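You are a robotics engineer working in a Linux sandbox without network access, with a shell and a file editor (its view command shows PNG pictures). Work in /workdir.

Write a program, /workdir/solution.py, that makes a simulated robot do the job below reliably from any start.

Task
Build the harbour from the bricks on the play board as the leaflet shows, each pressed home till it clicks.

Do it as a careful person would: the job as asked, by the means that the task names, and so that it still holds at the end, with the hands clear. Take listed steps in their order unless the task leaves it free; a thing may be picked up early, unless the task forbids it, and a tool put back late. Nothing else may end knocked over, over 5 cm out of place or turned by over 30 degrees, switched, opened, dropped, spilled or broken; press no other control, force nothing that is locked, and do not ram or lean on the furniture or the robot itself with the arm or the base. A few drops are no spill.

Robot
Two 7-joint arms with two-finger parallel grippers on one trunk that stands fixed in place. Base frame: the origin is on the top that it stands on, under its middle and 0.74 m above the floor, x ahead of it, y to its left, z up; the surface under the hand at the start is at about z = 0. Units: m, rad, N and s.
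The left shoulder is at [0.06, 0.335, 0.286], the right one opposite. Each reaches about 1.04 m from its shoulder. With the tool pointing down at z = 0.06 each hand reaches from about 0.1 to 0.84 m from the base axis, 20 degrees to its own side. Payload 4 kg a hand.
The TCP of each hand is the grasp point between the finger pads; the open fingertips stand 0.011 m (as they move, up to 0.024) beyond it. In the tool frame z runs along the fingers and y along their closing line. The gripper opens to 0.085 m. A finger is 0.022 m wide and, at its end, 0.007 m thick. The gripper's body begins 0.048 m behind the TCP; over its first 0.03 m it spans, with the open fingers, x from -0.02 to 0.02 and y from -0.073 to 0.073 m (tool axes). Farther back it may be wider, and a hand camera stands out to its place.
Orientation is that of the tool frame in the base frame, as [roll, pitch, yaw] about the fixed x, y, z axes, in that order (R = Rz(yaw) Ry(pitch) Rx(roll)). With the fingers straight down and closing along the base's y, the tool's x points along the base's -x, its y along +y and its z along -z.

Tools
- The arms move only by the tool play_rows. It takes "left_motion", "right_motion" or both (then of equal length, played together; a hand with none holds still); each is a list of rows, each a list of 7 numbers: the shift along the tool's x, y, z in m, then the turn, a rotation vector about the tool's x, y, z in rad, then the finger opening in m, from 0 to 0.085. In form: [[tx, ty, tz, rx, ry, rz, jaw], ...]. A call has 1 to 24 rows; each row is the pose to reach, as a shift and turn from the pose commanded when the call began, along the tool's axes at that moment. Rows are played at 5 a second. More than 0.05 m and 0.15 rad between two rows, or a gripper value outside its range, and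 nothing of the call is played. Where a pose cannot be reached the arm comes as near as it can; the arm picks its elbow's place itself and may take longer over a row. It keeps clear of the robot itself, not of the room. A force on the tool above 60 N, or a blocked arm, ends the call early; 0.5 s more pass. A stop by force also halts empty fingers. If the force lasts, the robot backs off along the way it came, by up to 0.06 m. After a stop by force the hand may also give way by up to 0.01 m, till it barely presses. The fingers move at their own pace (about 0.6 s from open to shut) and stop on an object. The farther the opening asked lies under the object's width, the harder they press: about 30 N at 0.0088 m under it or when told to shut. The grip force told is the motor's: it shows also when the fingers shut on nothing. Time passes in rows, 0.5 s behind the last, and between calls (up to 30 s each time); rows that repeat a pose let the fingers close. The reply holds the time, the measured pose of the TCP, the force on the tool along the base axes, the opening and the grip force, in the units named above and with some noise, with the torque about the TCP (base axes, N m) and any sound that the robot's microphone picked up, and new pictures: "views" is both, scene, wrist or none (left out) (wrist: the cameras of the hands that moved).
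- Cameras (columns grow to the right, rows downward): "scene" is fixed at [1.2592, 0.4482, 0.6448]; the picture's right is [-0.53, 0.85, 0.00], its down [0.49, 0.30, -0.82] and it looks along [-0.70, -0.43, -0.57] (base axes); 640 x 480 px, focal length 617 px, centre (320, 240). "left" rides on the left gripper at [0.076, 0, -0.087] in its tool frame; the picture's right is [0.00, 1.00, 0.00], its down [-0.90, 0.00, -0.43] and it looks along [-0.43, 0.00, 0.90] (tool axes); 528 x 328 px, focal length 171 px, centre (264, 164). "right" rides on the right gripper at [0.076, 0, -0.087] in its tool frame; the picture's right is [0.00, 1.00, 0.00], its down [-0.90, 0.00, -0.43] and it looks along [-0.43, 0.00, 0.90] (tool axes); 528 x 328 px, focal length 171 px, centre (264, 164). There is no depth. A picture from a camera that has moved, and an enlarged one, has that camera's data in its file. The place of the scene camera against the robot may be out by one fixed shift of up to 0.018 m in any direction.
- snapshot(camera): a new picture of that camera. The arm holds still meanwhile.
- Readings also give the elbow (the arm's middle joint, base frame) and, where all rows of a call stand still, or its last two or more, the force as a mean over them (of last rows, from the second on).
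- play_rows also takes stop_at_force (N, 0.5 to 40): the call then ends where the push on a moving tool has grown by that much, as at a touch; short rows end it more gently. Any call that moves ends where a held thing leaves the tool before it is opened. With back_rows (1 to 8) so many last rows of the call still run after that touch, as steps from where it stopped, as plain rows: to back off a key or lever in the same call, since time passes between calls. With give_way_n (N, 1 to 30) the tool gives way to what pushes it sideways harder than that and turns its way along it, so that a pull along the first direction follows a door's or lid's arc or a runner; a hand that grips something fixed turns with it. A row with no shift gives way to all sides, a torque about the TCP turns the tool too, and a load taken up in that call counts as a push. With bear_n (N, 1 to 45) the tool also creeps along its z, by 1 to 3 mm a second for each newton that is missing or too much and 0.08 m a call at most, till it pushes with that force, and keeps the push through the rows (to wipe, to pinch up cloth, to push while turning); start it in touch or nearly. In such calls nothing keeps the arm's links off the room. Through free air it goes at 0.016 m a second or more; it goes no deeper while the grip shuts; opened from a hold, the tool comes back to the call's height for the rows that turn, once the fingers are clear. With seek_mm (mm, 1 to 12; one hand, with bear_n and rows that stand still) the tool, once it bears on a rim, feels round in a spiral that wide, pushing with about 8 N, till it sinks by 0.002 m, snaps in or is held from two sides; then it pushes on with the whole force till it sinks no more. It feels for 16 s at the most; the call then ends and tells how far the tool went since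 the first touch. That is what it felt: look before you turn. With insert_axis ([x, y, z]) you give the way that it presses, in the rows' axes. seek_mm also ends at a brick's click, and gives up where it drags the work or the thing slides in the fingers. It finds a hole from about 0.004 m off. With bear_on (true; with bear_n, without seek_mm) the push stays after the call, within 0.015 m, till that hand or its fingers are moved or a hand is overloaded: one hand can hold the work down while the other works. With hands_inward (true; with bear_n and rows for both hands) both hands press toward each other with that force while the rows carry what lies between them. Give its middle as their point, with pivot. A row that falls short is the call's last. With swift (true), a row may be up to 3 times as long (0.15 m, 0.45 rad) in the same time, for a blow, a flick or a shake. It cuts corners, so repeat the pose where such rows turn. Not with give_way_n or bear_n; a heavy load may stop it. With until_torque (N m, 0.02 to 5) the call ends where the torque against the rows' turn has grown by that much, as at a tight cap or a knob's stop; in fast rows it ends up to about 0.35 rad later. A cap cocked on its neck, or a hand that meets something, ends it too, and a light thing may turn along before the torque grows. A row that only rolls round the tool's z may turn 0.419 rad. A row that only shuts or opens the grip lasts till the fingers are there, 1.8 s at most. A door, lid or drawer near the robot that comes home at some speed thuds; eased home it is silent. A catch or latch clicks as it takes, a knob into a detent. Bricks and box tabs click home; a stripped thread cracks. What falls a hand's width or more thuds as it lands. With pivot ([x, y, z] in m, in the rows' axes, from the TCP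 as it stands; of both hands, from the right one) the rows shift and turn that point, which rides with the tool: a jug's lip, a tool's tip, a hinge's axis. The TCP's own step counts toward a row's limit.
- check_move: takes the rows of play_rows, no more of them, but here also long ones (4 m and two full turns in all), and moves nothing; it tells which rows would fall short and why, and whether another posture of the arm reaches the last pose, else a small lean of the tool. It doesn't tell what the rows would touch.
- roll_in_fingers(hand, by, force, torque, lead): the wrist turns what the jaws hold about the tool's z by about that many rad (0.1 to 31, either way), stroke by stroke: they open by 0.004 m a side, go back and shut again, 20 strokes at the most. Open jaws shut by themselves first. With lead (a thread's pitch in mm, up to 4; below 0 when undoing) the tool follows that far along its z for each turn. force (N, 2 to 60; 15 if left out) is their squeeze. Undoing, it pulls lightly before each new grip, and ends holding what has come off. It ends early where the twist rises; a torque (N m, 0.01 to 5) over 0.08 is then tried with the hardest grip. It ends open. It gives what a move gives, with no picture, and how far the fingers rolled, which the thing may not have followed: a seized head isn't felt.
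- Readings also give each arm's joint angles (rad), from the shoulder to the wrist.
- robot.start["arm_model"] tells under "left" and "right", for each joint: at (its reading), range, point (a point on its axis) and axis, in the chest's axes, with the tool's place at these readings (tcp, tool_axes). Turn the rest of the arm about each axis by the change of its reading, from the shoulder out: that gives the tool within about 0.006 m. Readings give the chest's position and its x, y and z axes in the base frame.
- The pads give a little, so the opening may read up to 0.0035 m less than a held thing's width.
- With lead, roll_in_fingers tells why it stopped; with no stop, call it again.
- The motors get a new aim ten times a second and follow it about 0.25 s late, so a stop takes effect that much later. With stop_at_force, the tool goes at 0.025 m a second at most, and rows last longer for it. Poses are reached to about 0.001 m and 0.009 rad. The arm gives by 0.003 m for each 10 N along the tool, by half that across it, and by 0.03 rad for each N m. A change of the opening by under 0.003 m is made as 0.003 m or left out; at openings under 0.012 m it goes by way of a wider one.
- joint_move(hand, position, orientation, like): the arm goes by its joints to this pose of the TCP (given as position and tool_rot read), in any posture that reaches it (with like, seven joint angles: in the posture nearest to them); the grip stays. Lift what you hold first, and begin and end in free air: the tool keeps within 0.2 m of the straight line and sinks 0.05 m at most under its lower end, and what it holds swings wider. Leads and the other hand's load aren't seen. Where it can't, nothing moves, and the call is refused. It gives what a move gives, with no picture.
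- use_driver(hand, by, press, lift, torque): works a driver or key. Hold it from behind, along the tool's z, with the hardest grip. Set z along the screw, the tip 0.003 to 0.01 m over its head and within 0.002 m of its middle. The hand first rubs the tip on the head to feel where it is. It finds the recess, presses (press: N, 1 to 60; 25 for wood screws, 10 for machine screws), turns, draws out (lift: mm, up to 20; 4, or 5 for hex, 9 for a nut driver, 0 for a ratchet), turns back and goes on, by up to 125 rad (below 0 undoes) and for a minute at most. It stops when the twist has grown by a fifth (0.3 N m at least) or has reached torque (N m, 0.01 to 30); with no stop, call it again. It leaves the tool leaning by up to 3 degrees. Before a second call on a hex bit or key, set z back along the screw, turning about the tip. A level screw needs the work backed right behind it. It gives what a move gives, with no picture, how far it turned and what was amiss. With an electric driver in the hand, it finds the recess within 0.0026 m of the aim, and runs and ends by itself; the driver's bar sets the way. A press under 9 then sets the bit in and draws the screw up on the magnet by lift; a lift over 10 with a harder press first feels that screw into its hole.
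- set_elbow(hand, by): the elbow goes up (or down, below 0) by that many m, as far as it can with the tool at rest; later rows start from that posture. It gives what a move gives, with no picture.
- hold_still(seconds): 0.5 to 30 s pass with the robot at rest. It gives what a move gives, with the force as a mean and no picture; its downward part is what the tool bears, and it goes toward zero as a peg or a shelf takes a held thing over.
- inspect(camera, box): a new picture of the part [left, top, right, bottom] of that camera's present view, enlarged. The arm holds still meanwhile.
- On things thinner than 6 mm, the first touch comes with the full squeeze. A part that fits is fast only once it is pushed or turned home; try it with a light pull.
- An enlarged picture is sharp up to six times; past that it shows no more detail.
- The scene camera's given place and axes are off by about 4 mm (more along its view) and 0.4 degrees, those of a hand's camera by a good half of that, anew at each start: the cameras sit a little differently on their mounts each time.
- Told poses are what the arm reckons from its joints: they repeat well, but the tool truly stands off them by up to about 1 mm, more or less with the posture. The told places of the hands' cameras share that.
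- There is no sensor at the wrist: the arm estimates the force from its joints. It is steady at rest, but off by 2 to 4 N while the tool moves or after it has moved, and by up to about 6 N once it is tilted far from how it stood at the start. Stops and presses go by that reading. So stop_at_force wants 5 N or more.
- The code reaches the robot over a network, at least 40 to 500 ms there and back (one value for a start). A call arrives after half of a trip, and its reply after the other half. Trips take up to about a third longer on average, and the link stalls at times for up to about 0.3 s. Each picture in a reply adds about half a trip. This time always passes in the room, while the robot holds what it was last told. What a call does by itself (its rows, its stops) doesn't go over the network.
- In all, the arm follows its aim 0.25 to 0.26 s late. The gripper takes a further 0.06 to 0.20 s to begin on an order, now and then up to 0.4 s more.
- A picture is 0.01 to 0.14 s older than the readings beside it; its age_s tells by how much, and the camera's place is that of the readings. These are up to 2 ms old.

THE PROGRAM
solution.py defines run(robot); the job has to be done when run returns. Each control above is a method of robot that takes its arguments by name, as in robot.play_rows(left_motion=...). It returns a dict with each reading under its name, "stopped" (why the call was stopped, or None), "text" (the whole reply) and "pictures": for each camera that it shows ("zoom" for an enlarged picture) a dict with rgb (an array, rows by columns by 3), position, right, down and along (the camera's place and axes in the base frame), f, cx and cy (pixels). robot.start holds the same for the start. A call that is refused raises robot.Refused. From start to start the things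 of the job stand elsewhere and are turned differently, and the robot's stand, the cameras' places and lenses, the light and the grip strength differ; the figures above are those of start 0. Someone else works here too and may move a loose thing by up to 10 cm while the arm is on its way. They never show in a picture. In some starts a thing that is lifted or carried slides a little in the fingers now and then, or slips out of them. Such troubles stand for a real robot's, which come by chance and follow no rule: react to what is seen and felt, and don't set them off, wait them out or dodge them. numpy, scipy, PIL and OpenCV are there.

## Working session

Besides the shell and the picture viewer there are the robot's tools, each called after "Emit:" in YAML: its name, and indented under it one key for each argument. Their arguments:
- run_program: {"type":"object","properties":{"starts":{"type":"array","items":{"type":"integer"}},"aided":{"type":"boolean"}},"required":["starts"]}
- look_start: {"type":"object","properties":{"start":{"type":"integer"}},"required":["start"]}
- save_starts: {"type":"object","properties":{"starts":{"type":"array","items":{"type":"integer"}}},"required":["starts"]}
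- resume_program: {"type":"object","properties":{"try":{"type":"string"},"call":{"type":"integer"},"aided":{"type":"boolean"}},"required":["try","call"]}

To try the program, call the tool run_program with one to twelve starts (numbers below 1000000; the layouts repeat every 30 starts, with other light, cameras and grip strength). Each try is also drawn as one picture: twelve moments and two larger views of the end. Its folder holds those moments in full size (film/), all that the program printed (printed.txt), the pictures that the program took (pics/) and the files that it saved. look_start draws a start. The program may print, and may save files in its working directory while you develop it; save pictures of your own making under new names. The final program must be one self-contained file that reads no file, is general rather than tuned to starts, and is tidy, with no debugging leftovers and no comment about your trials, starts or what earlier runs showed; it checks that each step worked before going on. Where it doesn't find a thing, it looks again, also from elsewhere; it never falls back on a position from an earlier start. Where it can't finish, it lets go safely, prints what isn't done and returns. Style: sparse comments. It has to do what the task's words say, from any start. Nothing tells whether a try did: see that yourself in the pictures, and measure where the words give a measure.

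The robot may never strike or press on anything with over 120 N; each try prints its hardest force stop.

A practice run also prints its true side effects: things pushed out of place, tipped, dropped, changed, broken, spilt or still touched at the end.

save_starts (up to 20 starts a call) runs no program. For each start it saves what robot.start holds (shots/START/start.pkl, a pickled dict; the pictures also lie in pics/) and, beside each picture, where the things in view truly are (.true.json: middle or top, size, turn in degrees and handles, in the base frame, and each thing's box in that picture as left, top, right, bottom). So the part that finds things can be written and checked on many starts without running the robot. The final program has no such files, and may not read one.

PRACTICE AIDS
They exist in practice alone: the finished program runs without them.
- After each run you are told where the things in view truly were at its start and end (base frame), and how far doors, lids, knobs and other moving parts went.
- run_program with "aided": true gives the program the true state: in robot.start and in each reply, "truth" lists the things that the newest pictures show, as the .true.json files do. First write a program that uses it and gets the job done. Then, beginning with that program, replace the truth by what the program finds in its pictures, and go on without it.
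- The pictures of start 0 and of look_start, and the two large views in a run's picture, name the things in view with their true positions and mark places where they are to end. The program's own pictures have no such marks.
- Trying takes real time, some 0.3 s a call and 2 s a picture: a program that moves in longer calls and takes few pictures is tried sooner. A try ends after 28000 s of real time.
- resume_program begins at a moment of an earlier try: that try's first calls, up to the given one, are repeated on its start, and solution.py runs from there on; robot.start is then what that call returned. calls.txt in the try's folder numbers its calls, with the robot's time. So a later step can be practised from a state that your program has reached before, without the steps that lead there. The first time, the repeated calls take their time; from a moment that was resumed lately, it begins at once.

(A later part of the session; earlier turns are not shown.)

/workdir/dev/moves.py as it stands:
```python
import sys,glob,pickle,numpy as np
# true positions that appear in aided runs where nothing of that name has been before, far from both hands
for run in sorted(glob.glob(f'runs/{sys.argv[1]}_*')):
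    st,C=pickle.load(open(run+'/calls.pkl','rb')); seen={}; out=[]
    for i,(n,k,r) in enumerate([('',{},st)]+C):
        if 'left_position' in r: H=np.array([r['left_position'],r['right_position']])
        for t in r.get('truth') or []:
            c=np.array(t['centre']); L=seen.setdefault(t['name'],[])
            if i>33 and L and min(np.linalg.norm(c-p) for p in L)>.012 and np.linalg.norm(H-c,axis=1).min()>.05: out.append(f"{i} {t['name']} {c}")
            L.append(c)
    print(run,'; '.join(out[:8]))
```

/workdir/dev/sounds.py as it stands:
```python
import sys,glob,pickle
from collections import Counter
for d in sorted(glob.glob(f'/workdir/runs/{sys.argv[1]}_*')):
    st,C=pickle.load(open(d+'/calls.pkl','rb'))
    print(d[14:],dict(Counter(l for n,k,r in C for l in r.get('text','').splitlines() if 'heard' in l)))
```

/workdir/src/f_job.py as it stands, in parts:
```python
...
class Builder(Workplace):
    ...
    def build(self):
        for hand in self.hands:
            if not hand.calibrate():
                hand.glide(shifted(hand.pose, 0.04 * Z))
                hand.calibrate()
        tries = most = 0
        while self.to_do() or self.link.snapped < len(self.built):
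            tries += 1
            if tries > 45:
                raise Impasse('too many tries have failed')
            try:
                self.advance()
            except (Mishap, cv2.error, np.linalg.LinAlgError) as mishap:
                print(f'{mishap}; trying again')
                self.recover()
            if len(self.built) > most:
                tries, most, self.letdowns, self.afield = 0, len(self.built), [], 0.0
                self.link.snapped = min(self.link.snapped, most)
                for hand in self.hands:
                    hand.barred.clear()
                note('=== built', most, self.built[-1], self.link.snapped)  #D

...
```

Emit:
run_program:
  starts: [3,16,6,0,26,7,9,10,13,14,15,17]
  aided: true

```text
start 3: the program ran to its end; ended at 811 s after 613 calls; force stops 0; side effects: none; picture: runs/013_start3/film.png
truly, at the start (base frame, m): blue base plate middle [0.633, -0.042, 0.014], turned -11.0 degrees; grey two-by-four brick middle [0.478, 0.123, 0.021], turned -175.0 degrees; grey two-by-four brick middle [0.623, -0.275, 0.021], turned -15.0 degrees; grey two-by-four brick middle [0.706, 0.266, 0.021], turned -71.0 degrees; red two-by-four brick middle [0.629, 0.341, 0.02], turned 83.0 degrees; yellow two-by-four brick middle [0.455, -0.361, 0.021], turned 119.0 degrees; white round brick middle [0.501, 0.337, 0.017], turned 141.0 degrees; red two-by-four brick middle [0.434, -0.2, 0.021], turned -11.0 degrees; red round brick middle [0.535, -0.444, 0.016], turned -180.0 degrees; green two-by-two sloped brick middle [0.689, -0.448, 0.017], turned 154.0 degrees; green two-by-two sloped brick middle [0.658, -0.202, 0.021], turned 17.0 degrees; black two-by-two sloped brick middle [0.533, -0.379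, 0.021], turned 167.0 degrees; black two-by-two sloped brick middle [0.568, 0.262, 0.021], turned 63.0 degrees; white round brick middle [0.605, -0.399, 0.021], turned -153.0 degrees; yellow two-by-two brick middle [0.57, 0.105, 0.021], turned -51.0 degrees; red two-by-two building plate middle [0.53, -0.232, 0.014], turned 156.0 degrees
truly, at the end (base frame, m): blue base plate middle [0.628, -0.04, 0.014], turned -12.0 degrees; grey two-by-four brick middle [0.618, -0.087, 0.027], turned 168.0 degrees; grey two-by-four brick middle [0.681, -0.1, 0.027], turned -12.0 degrees; grey two-by-four brick middle [0.555, -0.074, 0.027], turned -12.0 degrees; red two-by-four brick middle [0.681, -0.1, 0.046], turned 168.0 degrees; yellow two-by-four brick middle [0.618, -0.087, 0.046], turned 168.0 degrees; white round brick middle [0.54, -0.071, 0.085], turned -102.0 degrees; red two-by-four brick middle [0.681, -0.1, 0.066], turned -12.0 degrees; red round brick middle [0.54, -0.071, 0.066], turned -102.0 degrees; green two-by-two sloped brick middle [0.603, -0.084, 0.066], turned 168.0 degrees; green two-by-two sloped brick middle [0.634, -0.09, 0.066], turned -12.0 degrees; black two-by-two sloped brick middle [0.697, -0.104, 0.085], turned -12.0 degrees; black two-by-two sloped brick middle [0.665, -0.097, 0.085], turned 168.0 degrees; white round brick middle [0.54, -0.071, 0.046], turned -102.0 degrees; yellow two-by-two brick middle [0.54, -0.071, 0.104], turned -12.0 degrees; red two-by-two building plate middle [0.54, -0.071, 0.117], turned 168.0 degrees
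[613 811] !! The harbour is built. [613 811] real 1512 cpu 76

start 16: the program ran to its end; ended at 796 s after 570 calls; force stops 0; side effects: none; picture: runs/013_start16/film.png
truly, at the start (base frame, m): blue base plate middle [0.453, 0.305, 0.014], turned 56.0 degrees; grey two-by-four brick middle [0.208, 0.495, 0.021], turned -138.0 degrees; grey two-by-four brick middle [0.576, 0.121, 0.021], turned 134.0 degrees; grey two-by-four brick middle [0.112, 0.584, 0.021], turned -116.0 degrees; red two-by-four brick middle [0.235, 0.66, 0.021], turned -153.0 degrees; yellow two-by-four brick middle [0.461, 0.103, 0.021], turned 46.0 degrees; white round brick middle [0.135, 0.506, 0.021], turned 51.0 degrees; red two-by-four brick middle [0.569, -0.025, 0.021], turned 170.0 degrees; red round brick middle [0.68, 0.255, 0.021], turned 34.0 degrees; green two-by-two sloped brick middle [0.619, 0.279, 0.021], turned 117.0 degrees; green two-by-two sloped brick middle [0.619, 0.057, 0.021], turned 55.0 degrees; black two-by-two sloped brick middle [0.542, 0.214, 0.021], turned 145.0 degrees; black two-by-two sloped brick middle [0.298, 0.508, 0.021], turned -140.0 degrees; white round brick middle [0.614, 0.151, 0.021], turned 58.0 degrees; yellow two-by-two brick middle [0.181, 0.42, 0.021], turned 78.0 degrees; red two-by-two building plate middle [0.658, 0.189, 0.014], turned 130.0 degrees
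truly, at the end (base frame, m): blue base plate middle [0.448, 0.306, 0.014], turned 55.0 degrees; grey two-by-four brick middle [0.487, 0.278, 0.027], turned -125.0 degrees; grey two-by-four brick middle [0.524, 0.331, 0.027], turned 55.0 degrees; grey two-by-four brick middle [0.451, 0.226, 0.027], turned -125.0 degrees; red two-by-four brick middle [0.524, 0.331, 0.066], turned -125.0 degrees; yellow two-by-four brick middle [0.487, 0.278, 0.046], turned 55.0 degrees; white round brick middle [0.442, 0.213, 0.085], turned -35.0 degrees; red two-by-four brick middle [0.524, 0.331, 0.046], turned -125.0 degrees; red round brick middle [0.442, 0.213, 0.066], turned 55.0 degrees; green two-by-two sloped brick middle [0.496, 0.291, 0.066], turned 55.0 degrees; green two-by-two sloped brick middle [0.478, 0.265, 0.066], turned -125.0 degrees; black two-by-two sloped brick middle [0.533, 0.344, 0.085], turned 55.0 degrees; black two-by-two sloped brick middle [0.515, 0.318, 0.085], turned -125.0 degrees; white round brick middle [0.442, 0.212, 0.046], turned 55.0 degrees; yellow two-by-two brick middle [0.442, 0.213, 0.104], turned 55.0 degrees; red two-by-two building plate middle [0.442, 0.213, 0.117], turned 145.0 degrees
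[570 796] !! The harbour is built. [570 796] real 1420 cpu 56

start 6: the program ran to its end; ended at 660 s after 536 calls; force stops 0; side effects: none; picture: runs/013_start6/film.png
truly, at the start (base frame, m): blue base plate middle [0.431, 0.431, 0.014], turned 45.0 degrees; grey two-by-four brick middle [0.335, 0.634, 0.021], turned -103.0 degrees; grey two-by-four brick middle [0.576, 0.191, 0.021], turned 134.0 degrees; grey two-by-four brick middle [0.24, 0.754, 0.021], turned 28.0 degrees; red two-by-four brick middle [0.124, 0.697, 0.017], turned -176.0 degrees; yellow two-by-four brick middle [0.523, 0.149, 0.021], turned -126.0 degrees; white round brick middle [0.301, 0.712, 0.021], turned 165.0 degrees; red two-by-four brick middle [0.578, 0.089, 0.021], turned 180.0 degrees; red round brick middle [0.6, 0.367, 0.021], turned -18.0 degrees; green two-by-two sloped brick middle [0.683, 0.28, 0.021], turned -2.0 degrees; green two-by-two sloped brick middle [0.632, 0.141, 0.021], turned 135.0 degrees; black two-by-two sloped brick middle [0.511, 0.223, 0.021], turned -14.0 degrees; black two-by-two sloped brick middle [0.29, 0.556, 0.021], turned -156.0 degrees; white round brick middle [0.605, 0.248, 0.021], turned -58.0 degrees; yellow two-by-two brick middle [0.203, 0.646, 0.021], turned 174.0 degrees; red two-by-two building plate middle [0.766, 0.202, 0.011], turned -149.0 degrees
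truly, at the end (base frame, m): blue base plate middle [0.429, 0.426, 0.014], turned 45.0 degrees; grey two-by-four brick middle [0.508, 0.438, 0.027], turned -135.0 degrees; grey two-by-four brick middle [0.418, 0.347, 0.027], turned -135.0 degrees; grey two-by-four brick middle [0.463, 0.393, 0.027], turned 45.0 degrees; red two-by-four brick middle [0.508, 0.438, 0.066], turned -135.0 degrees; yellow two-by-four brick middle [0.463, 0.393, 0.046], turned -135.0 degrees; white round brick middle [0.407, 0.336, 0.046], turned 135.0 degrees; red two-by-four brick middle [0.508, 0.438, 0.046], turned -135.0 degrees; red round brick middle [0.407, 0.336, 0.066], turned -45.0 degrees; green two-by-two sloped brick middle [0.475, 0.404, 0.066], turned 45.0 degrees; green two-by-two sloped brick middle [0.452, 0.381, 0.066], turned -135.0 degrees; black two-by-two sloped brick middle [0.519, 0.449, 0.085], turned 45.0 degrees; black two-by-two sloped brick middle [0.497, 0.427, 0.085], turned -135.0 degrees; white round brick middle [0.407, 0.336, 0.085], turned -45.0 degrees; yellow two-by-two brick middle [0.407, 0.336, 0.104], turned 135.0 degrees; red two-by-two building plate middle [0.407, 0.336, 0.117], turned -135.0 degrees
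[536 660] !! The harbour is built. [536 660] real 1245 cpu 58

start 0: the program ran to its end; ended at 782 s after 513 calls; force stops 0; side effects: none; picture: runs/013_start0/film.png
truly, at the start (base frame, m): blue base plate middle [0.537, 0.02, 0.014], turned -23.0 degrees; grey two-by-four brick middle [0.485, 0.316, 0.021], turned -70.0 degrees; grey two-by-four brick middle [0.543, -0.272, 0.021], turned 89.0 degrees; grey two-by-four brick middle [0.578, 0.395, 0.019], turned -64.0 degrees; red two-by-four brick middle [0.627, 0.19, 0.021], turned -171.0 degrees; yellow two-by-four brick middle [0.474, -0.167, 0.021], turned 94.0 degrees; white round brick middle [0.704, 0.374, 0.021], turned -91.0 degrees; red two-by-four brick middle [0.448, -0.264, 0.021], turned 177.0 degrees; red round brick middle [0.66, -0.228, 0.021], turned 166.0 degrees; green two-by-two sloped brick middle [0.645, -0.15, 0.021], turned 135.0 degrees; green two-by-two sloped brick middle [0.689, -0.295, 0.021], turned 167.0 degrees; black two-by-two sloped brick middle [0.562, -0.157, 0.021], turned -137.0 degrees; black two-by-two sloped brick middle [0.607, 0.286, 0.021], turned 23.0 degrees; white round brick middle [0.612, -0.223, 0.021], turned 92.0 degrees; yellow two-by-two brick middle [0.545, 0.228, 0.021], turned -86.0 degrees; red two-by-two building plate middle [0.72, -0.393, 0.01], turned -72.0 degrees
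truly, at the end (base frame, m): blue base plate middle [0.533, 0.02, 0.014], turned -25.0 degrees; grey two-by-four brick middle [0.572, -0.05, 0.027], turned -24.0 degrees; grey two-by-four brick middle [0.513, -0.023, 0.027], turned -24.0 degrees; grey two-by-four brick middle [0.455, 0.003, 0.027], turned -25.0 degrees; red two-by-four brick middle [0.572, -0.05, 0.046], turned 156.0 degrees; yellow two-by-four brick middle [0.513, -0.023, 0.046], turned 156.0 degrees; white round brick middle [0.44, 0.01, 0.046], turned -115.0 degrees; red two-by-four brick middle [0.572, -0.05, 0.066], turned 156.0 degrees; red round brick middle [0.44, 0.01, 0.066], turned 155.0 degrees; green two-by-two sloped brick middle [0.528, -0.03, 0.066], turned -24.0 degrees; green two-by-two sloped brick middle [0.499, -0.016, 0.066], turned 156.0 degrees; black two-by-two sloped brick middle [0.557, -0.043, 0.085], turned 156.0 degrees; black two-by-two sloped brick middle [0.586, -0.056, 0.085], turned -24.0 degrees; white round brick middle [0.44, 0.01, 0.085], turned 155.0 degrees; yellow two-by-two brick middle [0.44, 0.01, 0.104], turned -115.0 degrees; red two-by-two building plate middle [0.44, 0.01, 0.117], turned 65.0 degrees
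[513 782] !! The harbour is built. [513 782] real 1385 cpu 38

start 26: the program ran to its end; ended at 713 s after 538 calls; force stops 0; side effects: none; picture: runs/013_start26/film.png
truly, at the start (base frame, m): blue base plate middle [0.607, 0.002, 0.014], turned -34.0 degrees; grey two-by-four brick middle [0.609, 0.307, 0.021], turned -91.0 degrees; grey two-by-four brick middle [0.717, -0.185, 0.021], turned 83.0 degrees; grey two-by-four brick middle [0.675, 0.344, 0.021], turned -119.0 degrees; red two-by-four brick middle [0.507, 0.359, 0.021], turned 119.0 degrees; yellow two-by-four brick middle [0.449, -0.229, 0.021], turned -155.0 degrees; white round brick middle [0.53, 0.28, 0.021], turned -156.0 degrees; red two-by-four brick middle [0.436, -0.363, 0.021], turned 29.0 degrees; red round brick middle [0.667, -0.226, 0.021], turned 175.0 degrees; green two-by-two sloped brick middle [0.659, -0.16, 0.021], turned 40.0 degrees; green two-by-two sloped brick middle [0.517, -0.398, 0.018], turned 112.0 degrees; black two-by-two sloped brick middle [0.54, -0.264, 0.021], turned 47.0 degrees; black two-by-two sloped brick middle [0.587, 0.171, 0.021], turned 129.0 degrees; white round brick middle [0.601, -0.27, 0.021], turned 150.0 degrees; yellow two-by-two brick middle [0.601, 0.393, 0.019], turned 26.0 degrees; red two-by-two building plate middle [0.725, -0.328, 0.013], turned -63.0 degrees
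truly, at the end (base frame, m): blue base plate middle [0.597, 0.004, 0.014], turned -32.0 degrees; grey two-by-four brick middle [0.518, -0.003, 0.027], turned -32.0 degrees; grey two-by-four brick middle [0.626, -0.071, 0.027], turned -32.0 degrees; grey two-by-four brick middle [0.572, -0.037, 0.027], turned 148.0 degrees; red two-by-four brick middle [0.626, -0.071, 0.066], turned 148.0 degrees; yellow two-by-four brick middle [0.572, -0.037, 0.046], turned 148.0 degrees; white round brick middle [0.504, 0.005, 0.046], turned 148.0 degrees; red two-by-four brick middle [0.626, -0.071, 0.046], turned -32.0 degrees; red round brick middle [0.504, 0.005, 0.066], turned -122.0 degrees; green two-by-two sloped brick middle [0.585, -0.046, 0.066], turned -32.0 degrees; green two-by-two sloped brick middle [0.558, -0.029, 0.065], turned 148.0 degrees; black two-by-two sloped brick middle [0.64, -0.079, 0.085], turned -32.0 degrees; black two-by-two sloped brick middle [0.613, -0.062, 0.085], turned 148.0 degrees; white round brick middle [0.504, 0.005, 0.085], turned 148.0 degrees; yellow two-by-two brick middle [0.504, 0.005, 0.104], turned 58.0 degrees; red two-by-two building plate middle [0.504, 0.005, 0.117], turned 58.0 degrees
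[538 713] !! The harbour is built. [538 713] real 1296 cpu 49

start 7: the program ran to its end; ended at 809 s after 535 calls; force stops 0; side effects: none; picture: runs/013_start7/film.png
truly, at the start (base frame, m): blue base plate middle [0.542, -0.019, 0.014], turned -167.0 degrees; grey two-by-four brick middle [0.421, 0.189, 0.021], turned 153.0 degrees; grey two-by-four brick middle [0.489, -0.321, 0.021], turned 89.0 degrees; grey two-by-four brick middle [0.66, 0.27, 0.021], turned -6.0 degrees; red two-by-four brick middle [0.608, 0.356, 0.016], turned -172.0 degrees; yellow two-by-four brick middle [0.407, -0.363, 0.021], turned 93.0 degrees; white round brick middle [0.54, 0.367, 0.012], turned 36.0 degrees; red two-by-four brick middle [0.391, -0.188, 0.021], turned 20.0 degrees; red round brick middle [0.617, -0.297, 0.021], turned 175.0 degrees; green two-by-two sloped brick middle [0.508, -0.251, 0.021], turned -89.0 degrees; green two-by-two sloped brick middle [0.516, -0.449, 0.017], turned -105.0 degrees; black two-by-two sloped brick middle [0.655, -0.206, 0.021], turned -105.0 degrees; black two-by-two sloped brick middle [0.554, 0.112, 0.021], turned 89.0 degrees; white round brick middle [0.557, -0.197, 0.021], turned -124.0 degrees; yellow two-by-two brick middle [0.541, 0.228, 0.021], turned 76.0 degrees; red two-by-two building plate middle [0.56, -0.268, 0.014], turned 48.0 degrees
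truly, at the end (base frame, m): blue base plate middle [0.533, -0.022, 0.014], turned -166.0 degrees; grey two-by-four brick middle [0.522, 0.025, 0.027], turned -166.0 degrees; grey two-by-four brick middle [0.584, 0.04, 0.027], turned 14.0 degrees; grey two-by-four brick middle [0.46, 0.01, 0.027], turned 14.0 degrees; red two-by-four brick middle [0.46, 0.01, 0.066], turned -166.0 degrees; yellow two-by-four brick middle [0.522, 0.025, 0.046], turned -166.0 degrees; white round brick middle [0.6, 0.043, 0.085], turned -166.0 degrees; red two-by-four brick middle [0.46, 0.01, 0.046], turned 14.0 degrees; red round brick middle [0.6, 0.043, 0.066], turned -167.0 degrees; green two-by-two sloped brick middle [0.538, 0.029, 0.066], turned 14.0 degrees; green two-by-two sloped brick middle [0.507, 0.021, 0.066], turned -166.0 degrees; black two-by-two sloped brick middle [0.445, 0.006, 0.085], turned -166.0 degrees; black two-by-two sloped brick middle [0.476, 0.013, 0.085], turned 14.0 degrees; white round brick middle [0.6, 0.044, 0.046], turned -77.0 degrees; yellow two-by-two brick middle [0.6, 0.043, 0.104], turned 104.0 degrees; red two-by-two building plate middle [0.6, 0.043, 0.117], turned 14.0 degrees
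[535 809] !! The harbour is built. [535 809] real 1480 cpu 38

start 9: the program ran to its end; ended at 659 s after 499 calls; force stops 0; side effects: none; picture: runs/013_start9/film.png
truly, at the start (base frame, m): blue base plate middle [0.53, -0.001, 0.014], turned -97.0 degrees; grey two-by-four brick middle [0.591, 0.169, 0.021], turned 62.0 degrees; grey two-by-four brick middle [0.668, -0.151, 0.021], turned 17.0 degrees; grey two-by-four brick middle [0.678, 0.396, 0.019], turned 95.0 degrees; red two-by-four brick middle [0.535, 0.382, 0.021], turned 169.0 degrees; yellow two-by-four brick middle [0.434, -0.268, 0.021], turned 157.0 degrees; white round brick middle [0.684, 0.322, 0.021], turned -155.0 degrees; red two-by-four brick middle [0.456, -0.362, 0.021], turned 149.0 degrees; red round brick middle [0.703, -0.285, 0.021], turned -150.0 degrees; green two-by-two sloped brick middle [0.645, -0.28, 0.021], turned 141.0 degrees; green two-by-two sloped brick middle [0.576, -0.276, 0.021], turned 46.0 degrees; black two-by-two sloped brick middle [0.522, -0.197, 0.021], turned -17.0 degrees; black two-by-two sloped brick middle [0.472, 0.29, 0.021], turned -154.0 degrees; white round brick middle [0.68, -0.214, 0.021], turned -64.0 degrees; yellow two-by-two brick middle [0.631, 0.404, 0.012], turned 171.0 degrees; red two-by-two building plate middle [0.594, -0.155, 0.014], turned -4.0 degrees
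truly, at the end (base frame, m): blue base plate middle [0.526, -0.003, 0.014], turned -99.0 degrees; grey two-by-four brick middle [0.479, 0.004, 0.027], turned -99.0 degrees; grey two-by-four brick middle [0.469, -0.059, 0.027], turned 81.0 degrees; grey two-by-four brick middle [0.489, 0.068, 0.027], turned 81.0 degrees; red two-by-four brick middle [0.469, -0.059, 0.066], turned -99.0 degrees; yellow two-by-four brick middle [0.479, 0.004, 0.046], turned -99.0 degrees; white round brick middle [0.491, 0.083, 0.046], turned 171.0 degrees; red two-by-four brick middle [0.469, -0.059, 0.046], turned -99.0 degrees; red round brick middle [0.491, 0.083, 0.066], turned -99.0 degrees; green two-by-two sloped brick middle [0.477, -0.011, 0.066], turned -99.0 degrees; green two-by-two sloped brick middle [0.482, 0.02, 0.066], turned 81.0 degrees; black two-by-two sloped brick middle [0.467, -0.075, 0.085], turned -99.0 degrees; black two-by-two sloped brick middle [0.472, -0.043, 0.085], turned 81.0 degrees; white round brick middle [0.492, 0.083, 0.085], turned -9.0 degrees; yellow two-by-two brick middle [0.492, 0.083, 0.104], turned 171.0 degrees; red two-by-two building plate middle [0.492, 0.083, 0.117], turned 81.0 degrees
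[499 659] !! The harbour is built. [499 659] real 1099 cpu 37

start 10: the program ran to its end; ended at 1773 s after 1232 calls; force stops 0; side effects: none; picture: runs/013_start10/film.png
truly, at the start (base frame, m): blue base plate middle [0.564, 0.001, 0.014], turned 91.0 degrees; grey two-by-four brick middle [0.609, 0.307, 0.021], turned -91.0 degrees; grey two-by-four brick middle [0.514, -0.249, 0.021], turned -176.0 degrees; grey two-by-four brick middle [0.673, 0.309, 0.021], turned 90.0 degrees; red two-by-four brick middle [0.528, 0.398, 0.018], turned 64.0 degrees; yellow two-by-four brick middle [0.432, -0.127, 0.021], turned 61.0 degrees; white round brick middle [0.463, 0.213, 0.021], turned 106.0 degrees; red two-by-four brick middle [0.436, -0.216, 0.021], turned 89.0 degrees; red round brick middle [0.695, -0.284, 0.021], turned -52.0 degrees; green two-by-two sloped brick middle [0.715, -0.196, 0.021], turned 179.0 degrees; green two-by-two sloped brick middle [0.547, -0.347, 0.021], turned 90.0 degrees; black two-by-two sloped brick middle [0.655, -0.149, 0.021], turned -179.0 degrees; black two-by-two sloped brick middle [0.685, 0.373, 0.021], turned -107.0 degrees; white round brick middle [0.56, -0.192, 0.021], turned -17.0 degrees; yellow two-by-two brick middle [0.586, 0.38, 0.021], turned -180.0 degrees; red two-by-two building plate middle [0.727, -0.147, 0.012], turned 104.0 degrees
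truly, at the end (base frame, m): blue base plate middle [0.555, 0.001, 0.014], turned 92.0 degrees; grey two-by-four brick middle [0.507, -0.001, 0.027], turned -88.0 degrees; grey two-by-four brick middle [0.509, -0.065, 0.027], turned -88.0 degrees; grey two-by-four brick middle [0.505, 0.063, 0.027], turned 92.0 degrees; red two-by-four brick middle [0.509, -0.065, 0.066], turned -88.0 degrees; yellow two-by-four brick middle [0.507, -0.001, 0.046], turned 92.0 degrees; white round brick middle [0.505, 0.079, 0.046], turned 92.0 degrees; red two-by-four brick middle [0.509, -0.065, 0.046], turned 92.0 degrees; red round brick middle [0.505, 0.079, 0.066], turned 2.0 degrees; green two-by-two sloped brick middle [0.507, 0.015, 0.066], turned 92.0 degrees; green two-by-two sloped brick middle [0.507, -0.017, 0.066], turned -88.0 degrees; black two-by-two sloped brick middle [0.509, -0.081, 0.085], turned -88.0 degrees; black two-by-two sloped brick middle [0.508, -0.049, 0.085], turned 92.0 degrees; white round brick middle [0.505, 0.079, 0.085], turned 2.0 degrees; yellow two-by-two brick middle [0.505, 0.079, 0.104], turned -88.0 degrees; red two-by-two building plate middle [0.505, 0.079, 0.117], turned 92.0 degrees
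[1232 1773] !! The harbour is built. [1232 1773] real 2534 cpu 256

start 13: the program ran to its end; ended at 644 s after 522 calls; force stops 0; side effects: none; picture: runs/013_start13/film.png
truly, at the start (base frame, m): blue base plate middle [0.532, 0.01, 0.014], turned -92.0 degrees; grey two-by-four brick middle [0.581, 0.298, 0.021], turned 64.0 degrees; grey two-by-four brick middle [0.643, -0.149, 0.021], turned -68.0 degrees; grey two-by-four brick middle [0.706, 0.307, 0.021], turned -39.0 degrees; red two-by-four brick middle [0.483, 0.233, 0.021], turned 63.0 degrees; yellow two-by-four brick middle [0.485, -0.155, 0.021], turned 35.0 degrees; white round brick middle [0.587, 0.393, 0.017], turned -14.0 degrees; red two-by-four brick middle [0.445, -0.235, 0.021], turned -123.0 degrees; red round brick middle [0.706, -0.243, 0.021], turned 42.0 degrees; green two-by-two sloped brick middle [0.721, -0.402, 0.016], turned -97.0 degrees; green two-by-two sloped brick middle [0.596, -0.282, 0.021], turned -111.0 degrees; black two-by-two sloped brick middle [0.591, -0.356, 0.021], turned 175.0 degrees; black two-by-two sloped brick middle [0.616, 0.16, 0.021], turned 89.0 degrees; white round brick middle [0.58, -0.154, 0.021], turned -173.0 degrees; yellow two-by-two brick middle [0.52, 0.306, 0.021], turned 99.0 degrees; red two-by-two building plate middle [0.519, -0.254, 0.014], turned 91.0 degrees
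truly, at the end (base frame, m): blue base plate middle [0.527, 0.009, 0.014], turned -92.0 degrees; grey two-by-four brick middle [0.479, 0.01, 0.027], turned -92.0 degrees; grey two-by-four brick middle [0.481, 0.074, 0.027], turned 88.0 degrees; grey two-by-four brick middle [0.476, -0.054, 0.027], turned -92.0 degrees; red two-by-four brick middle [0.476, -0.054, 0.066], turned -92.0 degrees; yellow two-by-four brick middle [0.479, 0.01, 0.046], turned 88.0 degrees; white round brick middle [0.482, 0.09, 0.085], turned -2.0 degrees; red two-by-four brick middle [0.476, -0.054, 0.046], turned -92.0 degrees; red round brick middle [0.482, 0.09, 0.066], turned 88.0 degrees; green two-by-two sloped brick middle [0.479, 0.026, 0.066], turned 88.0 degrees; green two-by-two sloped brick middle [0.478, -0.006, 0.066], turned -92.0 degrees; black two-by-two sloped brick middle [0.476, -0.07, 0.085], turned -92.0 degrees; black two-by-two sloped brick middle [0.477, -0.038, 0.085], turned 88.0 degrees; white round brick middle [0.481, 0.09, 0.046], turned 178.0 degrees; yellow two-by-two brick middle [0.482, 0.09, 0.104], turned 88.0 degrees; red two-by-two building plate middle [0.482, 0.09, 0.117], turned 178.0 degrees
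[522 644] !! The harbour is built. [522 644] real 1211 cpu 35

start 14: the program ran to its end; ended at 979 s after 593 calls; force stops 0; side effects: none; picture: runs/013_start14/film.png
truly, at the start (base frame, m): blue base plate middle [0.541, -0.003, 0.014], turned 169.0 degrees; grey two-by-four brick middle [0.567, 0.404, 0.018], turned -58.0 degrees; grey two-by-four brick middle [0.636, -0.216, 0.021], turned 86.0 degrees; grey two-by-four brick middle [0.668, 0.155, 0.021], turned -179.0 degrees; red two-by-four brick middle [0.477, 0.309, 0.021], turned 3.0 degrees; yellow two-by-four brick middle [0.436, -0.163, 0.021], turned -36.0 degrees; white round brick middle [0.486, 0.162, 0.021], turned -33.0 degrees; red two-by-four brick middle [0.43, -0.367, 0.021], turned -136.0 degrees; red round brick middle [0.607, -0.394, 0.016], turned -180.0 degrees; green two-by-two sloped brick middle [0.707, -0.226, 0.021], turned 175.0 degrees; green two-by-two sloped brick middle [0.527, -0.237, 0.021], turned 54.0 degrees; black two-by-two sloped brick middle [0.528, -0.162, 0.021], turned 29.0 degrees; black two-by-two sloped brick middle [0.569, 0.174, 0.021], turned 24.0 degrees; white round brick middle [0.588, -0.151, 0.021], turned 102.0 degrees; yellow two-by-two brick middle [0.53, 0.247, 0.021], turned 140.0 degrees; red two-by-two building plate middle [0.499, -0.371, 0.014], turned -171.0 degrees
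truly, at the end (base frame, m): blue base plate middle [0.532, 0.008, 0.014], turned 168.0 degrees; grey two-by-four brick middle [0.46, -0.026, 0.027], turned -12.0 degrees; grey two-by-four brick middle [0.523, -0.039, 0.027], turned -12.0 degrees; grey two-by-four brick middle [0.585, -0.052, 0.027], turned 168.0 degrees; red two-by-four brick middle [0.585, -0.052, 0.046], turned -12.0 degrees; yellow two-by-four brick middle [0.523, -0.039, 0.046], turned -12.0 degrees; white round brick middle [0.444, -0.023, 0.046], turned -12.0 degrees; red two-by-four brick middle [0.585, -0.052, 0.066], turned 168.0 degrees; red round brick middle [0.444, -0.023, 0.066], turned -102.0 degrees; green two-by-two sloped brick middle [0.507, -0.036, 0.066], turned 168.0 degrees; green two-by-two sloped brick middle [0.538, -0.042, 0.066], turned -12.0 degrees; black two-by-two sloped brick middle [0.601, -0.055, 0.085], turned -12.0 degrees; black two-by-two sloped brick middle [0.57, -0.049, 0.085], turned 168.0 degrees; white round brick middle [0.445, -0.023, 0.085], turned 78.0 degrees; yellow two-by-two brick middle [0.445, -0.023, 0.104], turned 168.0 degrees; red two-by-two building plate middle [0.445, -0.023, 0.117], turned -102.0 degrees
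[593 979] !! The harbour is built. [593 979] real 1742 cpu 73

start 15: the program ran to its end; ended at 700 s after 552 calls; force stops 0; side effects: none; picture: runs/013_start15/film.png
truly, at the start (base frame, m): blue base plate middle [0.589, -0.01, 0.014], turned -155.0 degrees; grey two-by-four brick middle [0.524, 0.305, 0.021], turned -2.0 degrees; grey two-by-four brick middle [0.595, -0.253, 0.021], turned -168.0 degrees; grey two-by-four brick middle [0.691, 0.317, 0.021], turned -178.0 degrees; red two-by-four brick middle [0.517, 0.376, 0.021], turned 49.0 degrees; yellow two-by-four brick middle [0.458, -0.175, 0.021], turned -56.0 degrees; white round brick middle [0.484, 0.217, 0.021], turned -19.0 degrees; red two-by-four brick middle [0.481, -0.333, 0.021], turned 93.0 degrees; red round brick middle [0.512, -0.249, 0.021], turned 52.0 degrees; green two-by-two sloped brick middle [0.664, -0.187, 0.021], turned -2.0 degrees; green two-by-two sloped brick middle [0.555, -0.388, 0.021], turned -107.0 degrees; black two-by-two sloped brick middle [0.543, -0.189, 0.021], turned 94.0 degrees; black two-by-two sloped brick middle [0.588, 0.211, 0.021], turned 33.0 degrees; white round brick middle [0.613, -0.181, 0.021], turned 160.0 degrees; yellow two-by-two brick middle [0.678, 0.395, 0.018], turned 110.0 degrees; red two-by-two building plate middle [0.425, -0.392, 0.013], turned -30.0 degrees
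truly, at the end (base frame, m): blue base plate middle [0.58, -0.006, 0.014], turned -155.0 degrees; grey two-by-four brick middle [0.6, -0.049, 0.027], turned 25.0 degrees; grey two-by-four brick middle [0.658, -0.022, 0.027], turned -155.0 degrees; grey two-by-four brick middle [0.542, -0.076, 0.027], turned -155.0 degrees; red two-by-four brick middle [0.658, -0.022, 0.046], turned 25.0 degrees; yellow two-by-four brick middle [0.6, -0.049, 0.046], turned 25.0 degrees; white round brick middle [0.528, -0.083, 0.046], turned -65.0 degrees; red two-by-four brick middle [0.658, -0.022, 0.066], turned 25.0 degrees; red round brick middle [0.528, -0.083, 0.066], turned 25.0 degrees; green two-by-two sloped brick middle [0.615, -0.043, 0.066], turned 25.0 degrees; green two-by-two sloped brick middle [0.586, -0.056, 0.066], turned -155.0 degrees; black two-by-two sloped brick middle [0.673, -0.016, 0.085], turned 25.0 degrees; black two-by-two sloped brick middle [0.644, -0.029, 0.085], turned -155.0 degrees; white round brick middle [0.527, -0.083, 0.085], turned -155.0 degrees; yellow two-by-two brick middle [0.527, -0.083, 0.104], turned 25.0 degrees; red two-by-two building plate middle [0.527, -0.083, 0.117], turned 115.0 degrees
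[552 700] !! The harbour is built. [552 700] real 1362 cpu 40

start 17: the program ran to its end; ended at 687 s after 515 calls; force stops 0; side effects: none; picture: runs/013_start17/film.png
truly, at the start (base frame, m): blue base plate middle [0.643, 0.003, 0.014], turned 130.0 degrees; grey two-by-four brick middle [0.609, 0.307, 0.021], turned -91.0 degrees; grey two-by-four brick middle [0.636, -0.16, 0.021], turned -148.0 degrees; grey two-by-four brick middle [0.71, 0.337, 0.021], turned -32.0 degrees; red two-by-four brick middle [0.493, 0.341, 0.021], turned -133.0 degrees; yellow two-by-four brick middle [0.482, -0.219, 0.021], turned -149.0 degrees; white round brick middle [0.593, 0.181, 0.021], turned 72.0 degrees; red two-by-four brick middle [0.463, -0.35, 0.021], turned -165.0 degrees; red round brick middle [0.613, -0.309, 0.021], turned -93.0 degrees; green two-by-two sloped brick middle [0.543, -0.285, 0.021], turned -15.0 degrees; green two-by-two sloped brick middle [0.673, -0.344, 0.021], turned 26.0 degrees; black two-by-two sloped brick middle [0.682, -0.255, 0.021], turned 91.0 degrees; black two-by-two sloped brick middle [0.661, 0.417, 0.012], turned 149.0 degrees; white round brick middle [0.628, -0.226, 0.021], turned -12.0 degrees; yellow two-by-two brick middle [0.58, 0.379, 0.021], turned -2.0 degrees; red two-by-two building plate middle [0.725, -0.206, 0.013], turned 71.0 degrees
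truly, at the end (base frame, m): blue base plate middle [0.603, 0.02, 0.014], turned 129.0 degrees; grey two-by-four brick middle [0.526, 0.039, 0.027], turned -51.0 degrees; grey two-by-four brick middle [0.566, -0.011, 0.027], turned 129.0 degrees; grey two-by-four brick middle [0.606, -0.06, 0.027], turned -51.0 degrees; red two-by-four brick middle [0.606, -0.06, 0.046], turned 129.0 degrees; yellow two-by-four brick middle [0.566, -0.011, 0.046], turned 129.0 degrees; white round brick middle [0.516, 0.052, 0.046], turned 39.0 degrees; red two-by-four brick middle [0.606, -0.06, 0.066], turned 129.0 degrees; red round brick middle [0.516, 0.052, 0.066], turned -51.0 degrees; green two-by-two sloped brick middle [0.576, -0.023, 0.066], turned -51.0 degrees; green two-by-two sloped brick middle [0.556, 0.002, 0.066], turned 129.0 degrees; black two-by-two sloped brick middle [0.616, -0.073, 0.085], turned -51.0 degrees; black two-by-two sloped brick middle [0.596, -0.048, 0.085], turned 129.0 degrees; white round brick middle [0.516, 0.052, 0.085], turned 39.0 degrees; yellow two-by-two brick middle [0.516, 0.052, 0.104], turned 39.0 degrees; red two-by-two building plate middle [0.516, 0.052, 0.117], turned 129.0 degrees
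[515 687] !! The harbour is built. [515 687] real 1212 cpu 49
```

```bash
cd /workdir && python3 dev/sounds.py 013 | cut -c1-200; for d in runs/013_start*; do echo "$d: $(grep '!!' $d/log.txt | sed 's/.*!! //; s/; trying again//' | sort | uniq -c | tr -s ' ' | tr '\n' ';' | cut -c1-500)"; done; python3 dev/moves.py 013 | cut -c1-200
```

```text
013_start0 {'heard: click': 20}
013_start10 {'heard: click': 20}
013_start13 {'heard: click': 20}
013_start14 {'heard: click': 20}
013_start15 {'heard: click': 20}
013_start16 {'heard: click': 20, 'heard: pop, click': 1}
013_start17 {'heard: click': 20}
013_start26 {'heard: click': 20}
013_start3 {'heard: click': 20}
013_start6 {'heard: click': 20}
013_start7 {'heard: click': 20}
013_start9 {'heard: click': 20}
runs/013_start0:  1 The harbour is built.;
runs/013_start10:  1 The harbour is built.; 5 the fingers did not close on the red plate; 1 the green round does not go onto its seat; 1 the grey 2x4 was not lifted; 1 the left hand was stopped on its way; 2 the red plate cannot be gripped; 1 the red plate has slipped out;
runs/013_start13:  1 The harbour is built.;
runs/013_start14:  1 The harbour is built.; 1 the orange 2x6 does not go onto its seat;
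runs/013_start15:  1 The harbour is built.;
runs/013_start16:  1 The harbour is built.;
runs/013_start17:  1 The harbour is built.;
runs/013_start26:  1 The harbour is built.;
runs/013_start3:  1 The harbour is built.;
runs/013_start6:  1 The harbour is built.;
runs/013_start7:  1 The harbour is built.;
runs/013_start9:  1 The harbour is built.;
runs/013_start0 
runs/013_start10 366 black two-by-two sloped brick [0.675 0.344 0.021]
runs/013_start13 
runs/013_start14 
runs/013_start15 120 red two-by-four brick [ 0.436 -0.293  0.021]; 122 red two-by-four brick [ 0.416 -0.274  0.021]
runs/013_start16 
runs/013_start17 
runs/013_start26 
runs/013_start3 119 red two-by-four brick [ 0.443 -0.252  0.021]
runs/013_start6 
runs/013_start7 
runs/013_start9 
```

```bash
cd /workdir && grep -n "=== built" runs/013_start10/log.txt | cut -c1-60 | tr '\n' ' '; echo; awk '/=== built 14/{f=1} /=== built 15/{f=0} f' runs/013_start10/log.txt | grep -v "seen\|doubt" | cut -c1-190 | head -90
```

```text
39:[64 80] === built 1 grey 2x4 1 58:[88 110] === built 2 grey 2x4 2 82:[123 152] === built 3 grey 2x4 3 99:[146 180] === built 4 red 2x4 4 115:[167 202] === built 5 yellow 2x4 5 130:[188 228] === built 6 white round 6 166:[251 318] === built 7 red 2x4 7 185:[281 352] === built 8 red round 8 204:[307 385] === built 9 green slope 9 225:[332 413] === built 10 green slope 10 244:[356 440] === built 11 black slope 11 270:[396 491] === built 12 black slope 12 285:[417 520] === built 13 white round 13 302:[440 549] === built 14 yellow 2x2 14 537:[1083 1584] === built 15 red plate 15 567:[1120 1633] === built 16 orange 2x6 16 590:[1154 1675] === built 17 green round 17 610:[1180 1707] === built 18 white 2x2 18 628:[1204 1737] === built 19 white slope 19 648:[1230 1767] === built 20 black round 20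 
[440 549] === built 14 yellow 2x2 14
[440 549] plan right red plate [ 0.729 -0.148  0.015] cost 12.1 lean 6 hold 16 [-6.1  0.  24.3]
[445 557] close red plate 0.92 1.0 [-0.375 -0.199 -0.253] t22
[446 560] at grasp [-0.077 -0.427 -0.008] [ 2.2 -0.9 -0.4]
[447 562] gripped 31.6 31.5 [ 2.6 -0.8 -0.3]
[449 563] held 0.82 [ 0.089 -0.865 -0.524] [-0.063 -0.691  0.76 ]
[453 569] set down red plate [ 0.631 -0.148  0.012] [0.1 0.  4.6]
[455 571] plan right red plate [ 0.631 -0.148  0.012] cost 1.2 lean 0 hold 0 [ 0.   0.  25.2]
[459 573] close red plate 0.92 1.0 [ 0.236 -0.078  0.336] t0
[460 576] at grasp [-0.1 -0.5  1.2] [0.9 0.4 1.5]
[461 578] gripped 25.2 31.5 [-0.3 -0.4  3.8]
[461 578] !! the fingers did not close on the red plate; trying again
[467 583] found ['red plate [ 0.636 -0.147  0.016] t0 s0.78']
[467 583] plan right red plate [ 0.636 -0.147  0.016] cost 1.1 lean 0 hold 0 [ 0.   0.  25.2]
[471 587] close red plate 0.92 1.0 [0.165 0.014 0.377] t0
[472 590] at grasp [-0.457  0.189  0.184] [0.5 1.2 1.3]
[473 591] gripped 25.2 31.5 [-0.1 -1.9  4.9]
[473 591] !! the fingers did not close on the red plate; trying again
[479 597] found ['red plate [ 0.64  -0.15   0.016] t0 s0.79']
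[520 654] found ['grey 2x4 [0.328 0.12  0.01 ] t169 s0.70']
[522 654] found ['grey 2x4 [0.325 0.171 0.009] t176 s0.69']
[533 670] found ['grey 2x4 [0.332 0.12  0.013] t173 s0.48']
[540 678] found ['white slope [0.556 0.282 0.019] t0 s0.63']
[541 678] found ['grey 2x4 [0.333 0.12  0.015] t171 s0.56']
[549 692] found ['white 2x2 [0.468 0.337 0.02 ] t1 s0.82']
[550 692] found ['grey 2x4 [0.251 0.073 0.006] t178 s0.56']
[553 703] found ['red plate [ 0.183 -0.156  0.014] t88 s0.58']
[554 703] !! the red plate cannot be gripped; trying again
[588 761] found ['white round [0.34  0.123 0.019] t93 s0.59']
[605 789] found ['grey 2x4 [0.327 0.119 0.01 ] t169 s0.70']
[606 789] found ['grey 2x4 [0.328 0.119 0.011] t169 s0.66']
[607 789] found ['white slope [0.294 0.053 0.002] t140 s0.53']
[622 809] found ['grey 2x4 [0.33  0.118 0.015] t169 s0.53']
[629 821] found ['red 2x4 [0.267 0.067 0.026] t93 s0.61', 'white 2x2 [0.324 0.099 0.01 ] t100 s0.70']
[636 837] found ['white 2x2 [0.324 0.099 0.011] t103 s0.47']
[642 847] plan right red plate [ 0.64  -0.15   0.016] cost 1.1 lean 0 hold 0 [ 0.   0.  25.2]
[647 856] close red plate 0.92 1.0 [ 0.256 -0.123  0.095] t0
[648 859] at grasp [-0.476  0.417 -0.076] [0.9 0.3 0.9]
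[649 860] gripped 25.2 31.5 [ 0.5 -0.9  2.6]
[649 860] !! the fingers did not close on the red plate; trying again
[655 866] found ['red plate [ 0.638 -0.149  0.015] t0 s0.78']
[655 866] plan right red plate [ 0.638 -0.149  0.015] cost 1.1 lean 0 hold 0 [ 0.   0.  25.2]
[659 870] close red plate 0.92 1.0 [ 0.158 -0.683  0.28 ] t0
[660 872] at grasp [-0.065  0.137 -0.523] [ 2.5 -0.5  2.1]
[661 874] gripped 25.2 31.5 [-0.1  0.6  3.7]
[661 874] !! the fingers did not close on the red plate; trying again
[667 880] found ['red plate [ 0.64  -0.15   0.016] t0 s0.78']
[709 942] found ['grey 2x4 [0.327 0.118 0.01 ] t169 s0.70']
[710 942] found ['grey 2x4 [0.328 0.119 0.012] t169 s0.66']
[711 942] found ['grey 2x4 [0.328 0.119 0.013] t169 s0.66']
[712 942] found ['grey 2x4 [0.329 0.119 0.013] t171 s0.66']
[722 965] found ['red plate [0.227 0.095 0.022] t102 s0.58', 'grey 2x4 [0.329 0.119 0.014] t172 s0.49']
[723 965] !! the red plate cannot be gripped; trying again
[743 1008] gone grey 2x4 [0.329 0.119 0.014]
[786 1095] found ['red 2x4 [0.246 0.03  0.009] t172 s0.59']
[793 1108] found ['grey 2x4 [0.271 0.137 0.007] t171 s0.63']
[794 1108] found ['red round [0.226 0.194 0.01 ] t88 s0.53', 'grey 2x4 [0.271 0.137 0.008] t171 s0.64']
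[795 1108] found ['red round [0.226 0.194 0.01 ] t88 s0.53', 'grey 2x4 [0.272 0.137 0.009] t171 s0.64']
[796 1108] found ['grey 2x4 [0.272 0.137 0.009] t171 s0.65']
[802 1122] found ['grey 2x4 [0.276 0.136 0.009] t172 s0.68']
[814 1138] found ['grey 2x4 [0.276 0.136 0.01 ] t174 s0.48']
[818 1148] plan right red plate [ 0.64  -0.15   0.016] cost 1.1 lean 0 hold 0 [ 0.   0.  25.2]
[822 1152] close red plate 0.92 1.0 [-0.017 -0.11   0.208] t0
[823 1155] at grasp [ 0.076 -0.169 -0.45 ] [ 1.9 -1.7  1.2]
[824 1156] gripped 25.2 31.5 [ 1.6 -0.8  4.4]
[824 1156] !! the fingers did not close on the red plate; trying again
[830 1162] found ['red plate [ 0.641 -0.151  0.016] t0 s0.78']
[830 1162] plan right red plate [ 0.641 -0.151  0.016] cost 1.1 lean 0 hold 0 [ 0.   0.  25.2]
[832 1165] found ['red plate [ 0.64  -0.149  0.016] t0 s0.90']
[891 1257] found ['white slope [0.556 0.282 0.019] t0 s0.61']
[899 1268] found ['grey 2x4 [0.274 0.137 0.006] t172 s0.65']
[906 1282] found ['grey 2x4 [0.272 0.136 0.007] t171 s0.63']
[907 1282] found ['red round [0.227 0.192 0.01 ] t89 s0.53', 'grey 2x4 [0.273 0.136 0.008] t171 s0.64']
[908 1282] found ['grey 2x4 [0.273 0.136 0.009] t171 s0.64']
[913 1290] plan right red plate [ 0.64  -0.149  0.016] cost 1.1 lean 0 hold 0 [ 0.   0.  25.2]
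[918 1299] close red plate 0.92 1.0 [ 0.117 -0.118 -0.03 ] t0
[919 1302] at grasp [ 0.291  0.743 -0.178] [ 0.6 -0.2  0.9]
[920 1303] gripped 25.6 31.5 [ 0.9 -1.2  3.7]
[922 1304] held 0.82 [-1.3 -0.9 -2.9] [0.432 0.296 0.11 ]
[925 1308] held 0.83 [-0.014 -0.078  0.196] [-0.09   0.463  0.138]
[925 1308] plate 0.78 1.71 [-1.6 -3.7  3.9]
[927 1310] !! the red plate has slipped out; trying again
[940 1333] found ['red plate [0.505 0.079 0.119] t170 s0.73']
[940 1333] plan left red plate [0.505 0.079 0.119] cost 26.9 lean 27 hold 148 [ -4.    0.  -20.2]
[943 1340] found ['white slope [0.554 0.279 0.019] t0 s0.65']
[955 1366] unwound left [-0.1 -0.2 -0.1  1.9 -0.   1.5  0. ] 1.170469991071926
[970 1393] found ['red plate [0.507 0.081 0.124] t3 s0.84']
[970 1393] plan left red plate [0.507 0.081 0.124] cost 1.6 lean 3 hold 0 [ 0.   0.  25.2]
[983 1415] found ['red plate [0.507 0.079 0.12 ] t170 s0.72']
[1013 1478] gone red plate [0.507 0.079 0.12 ]
```

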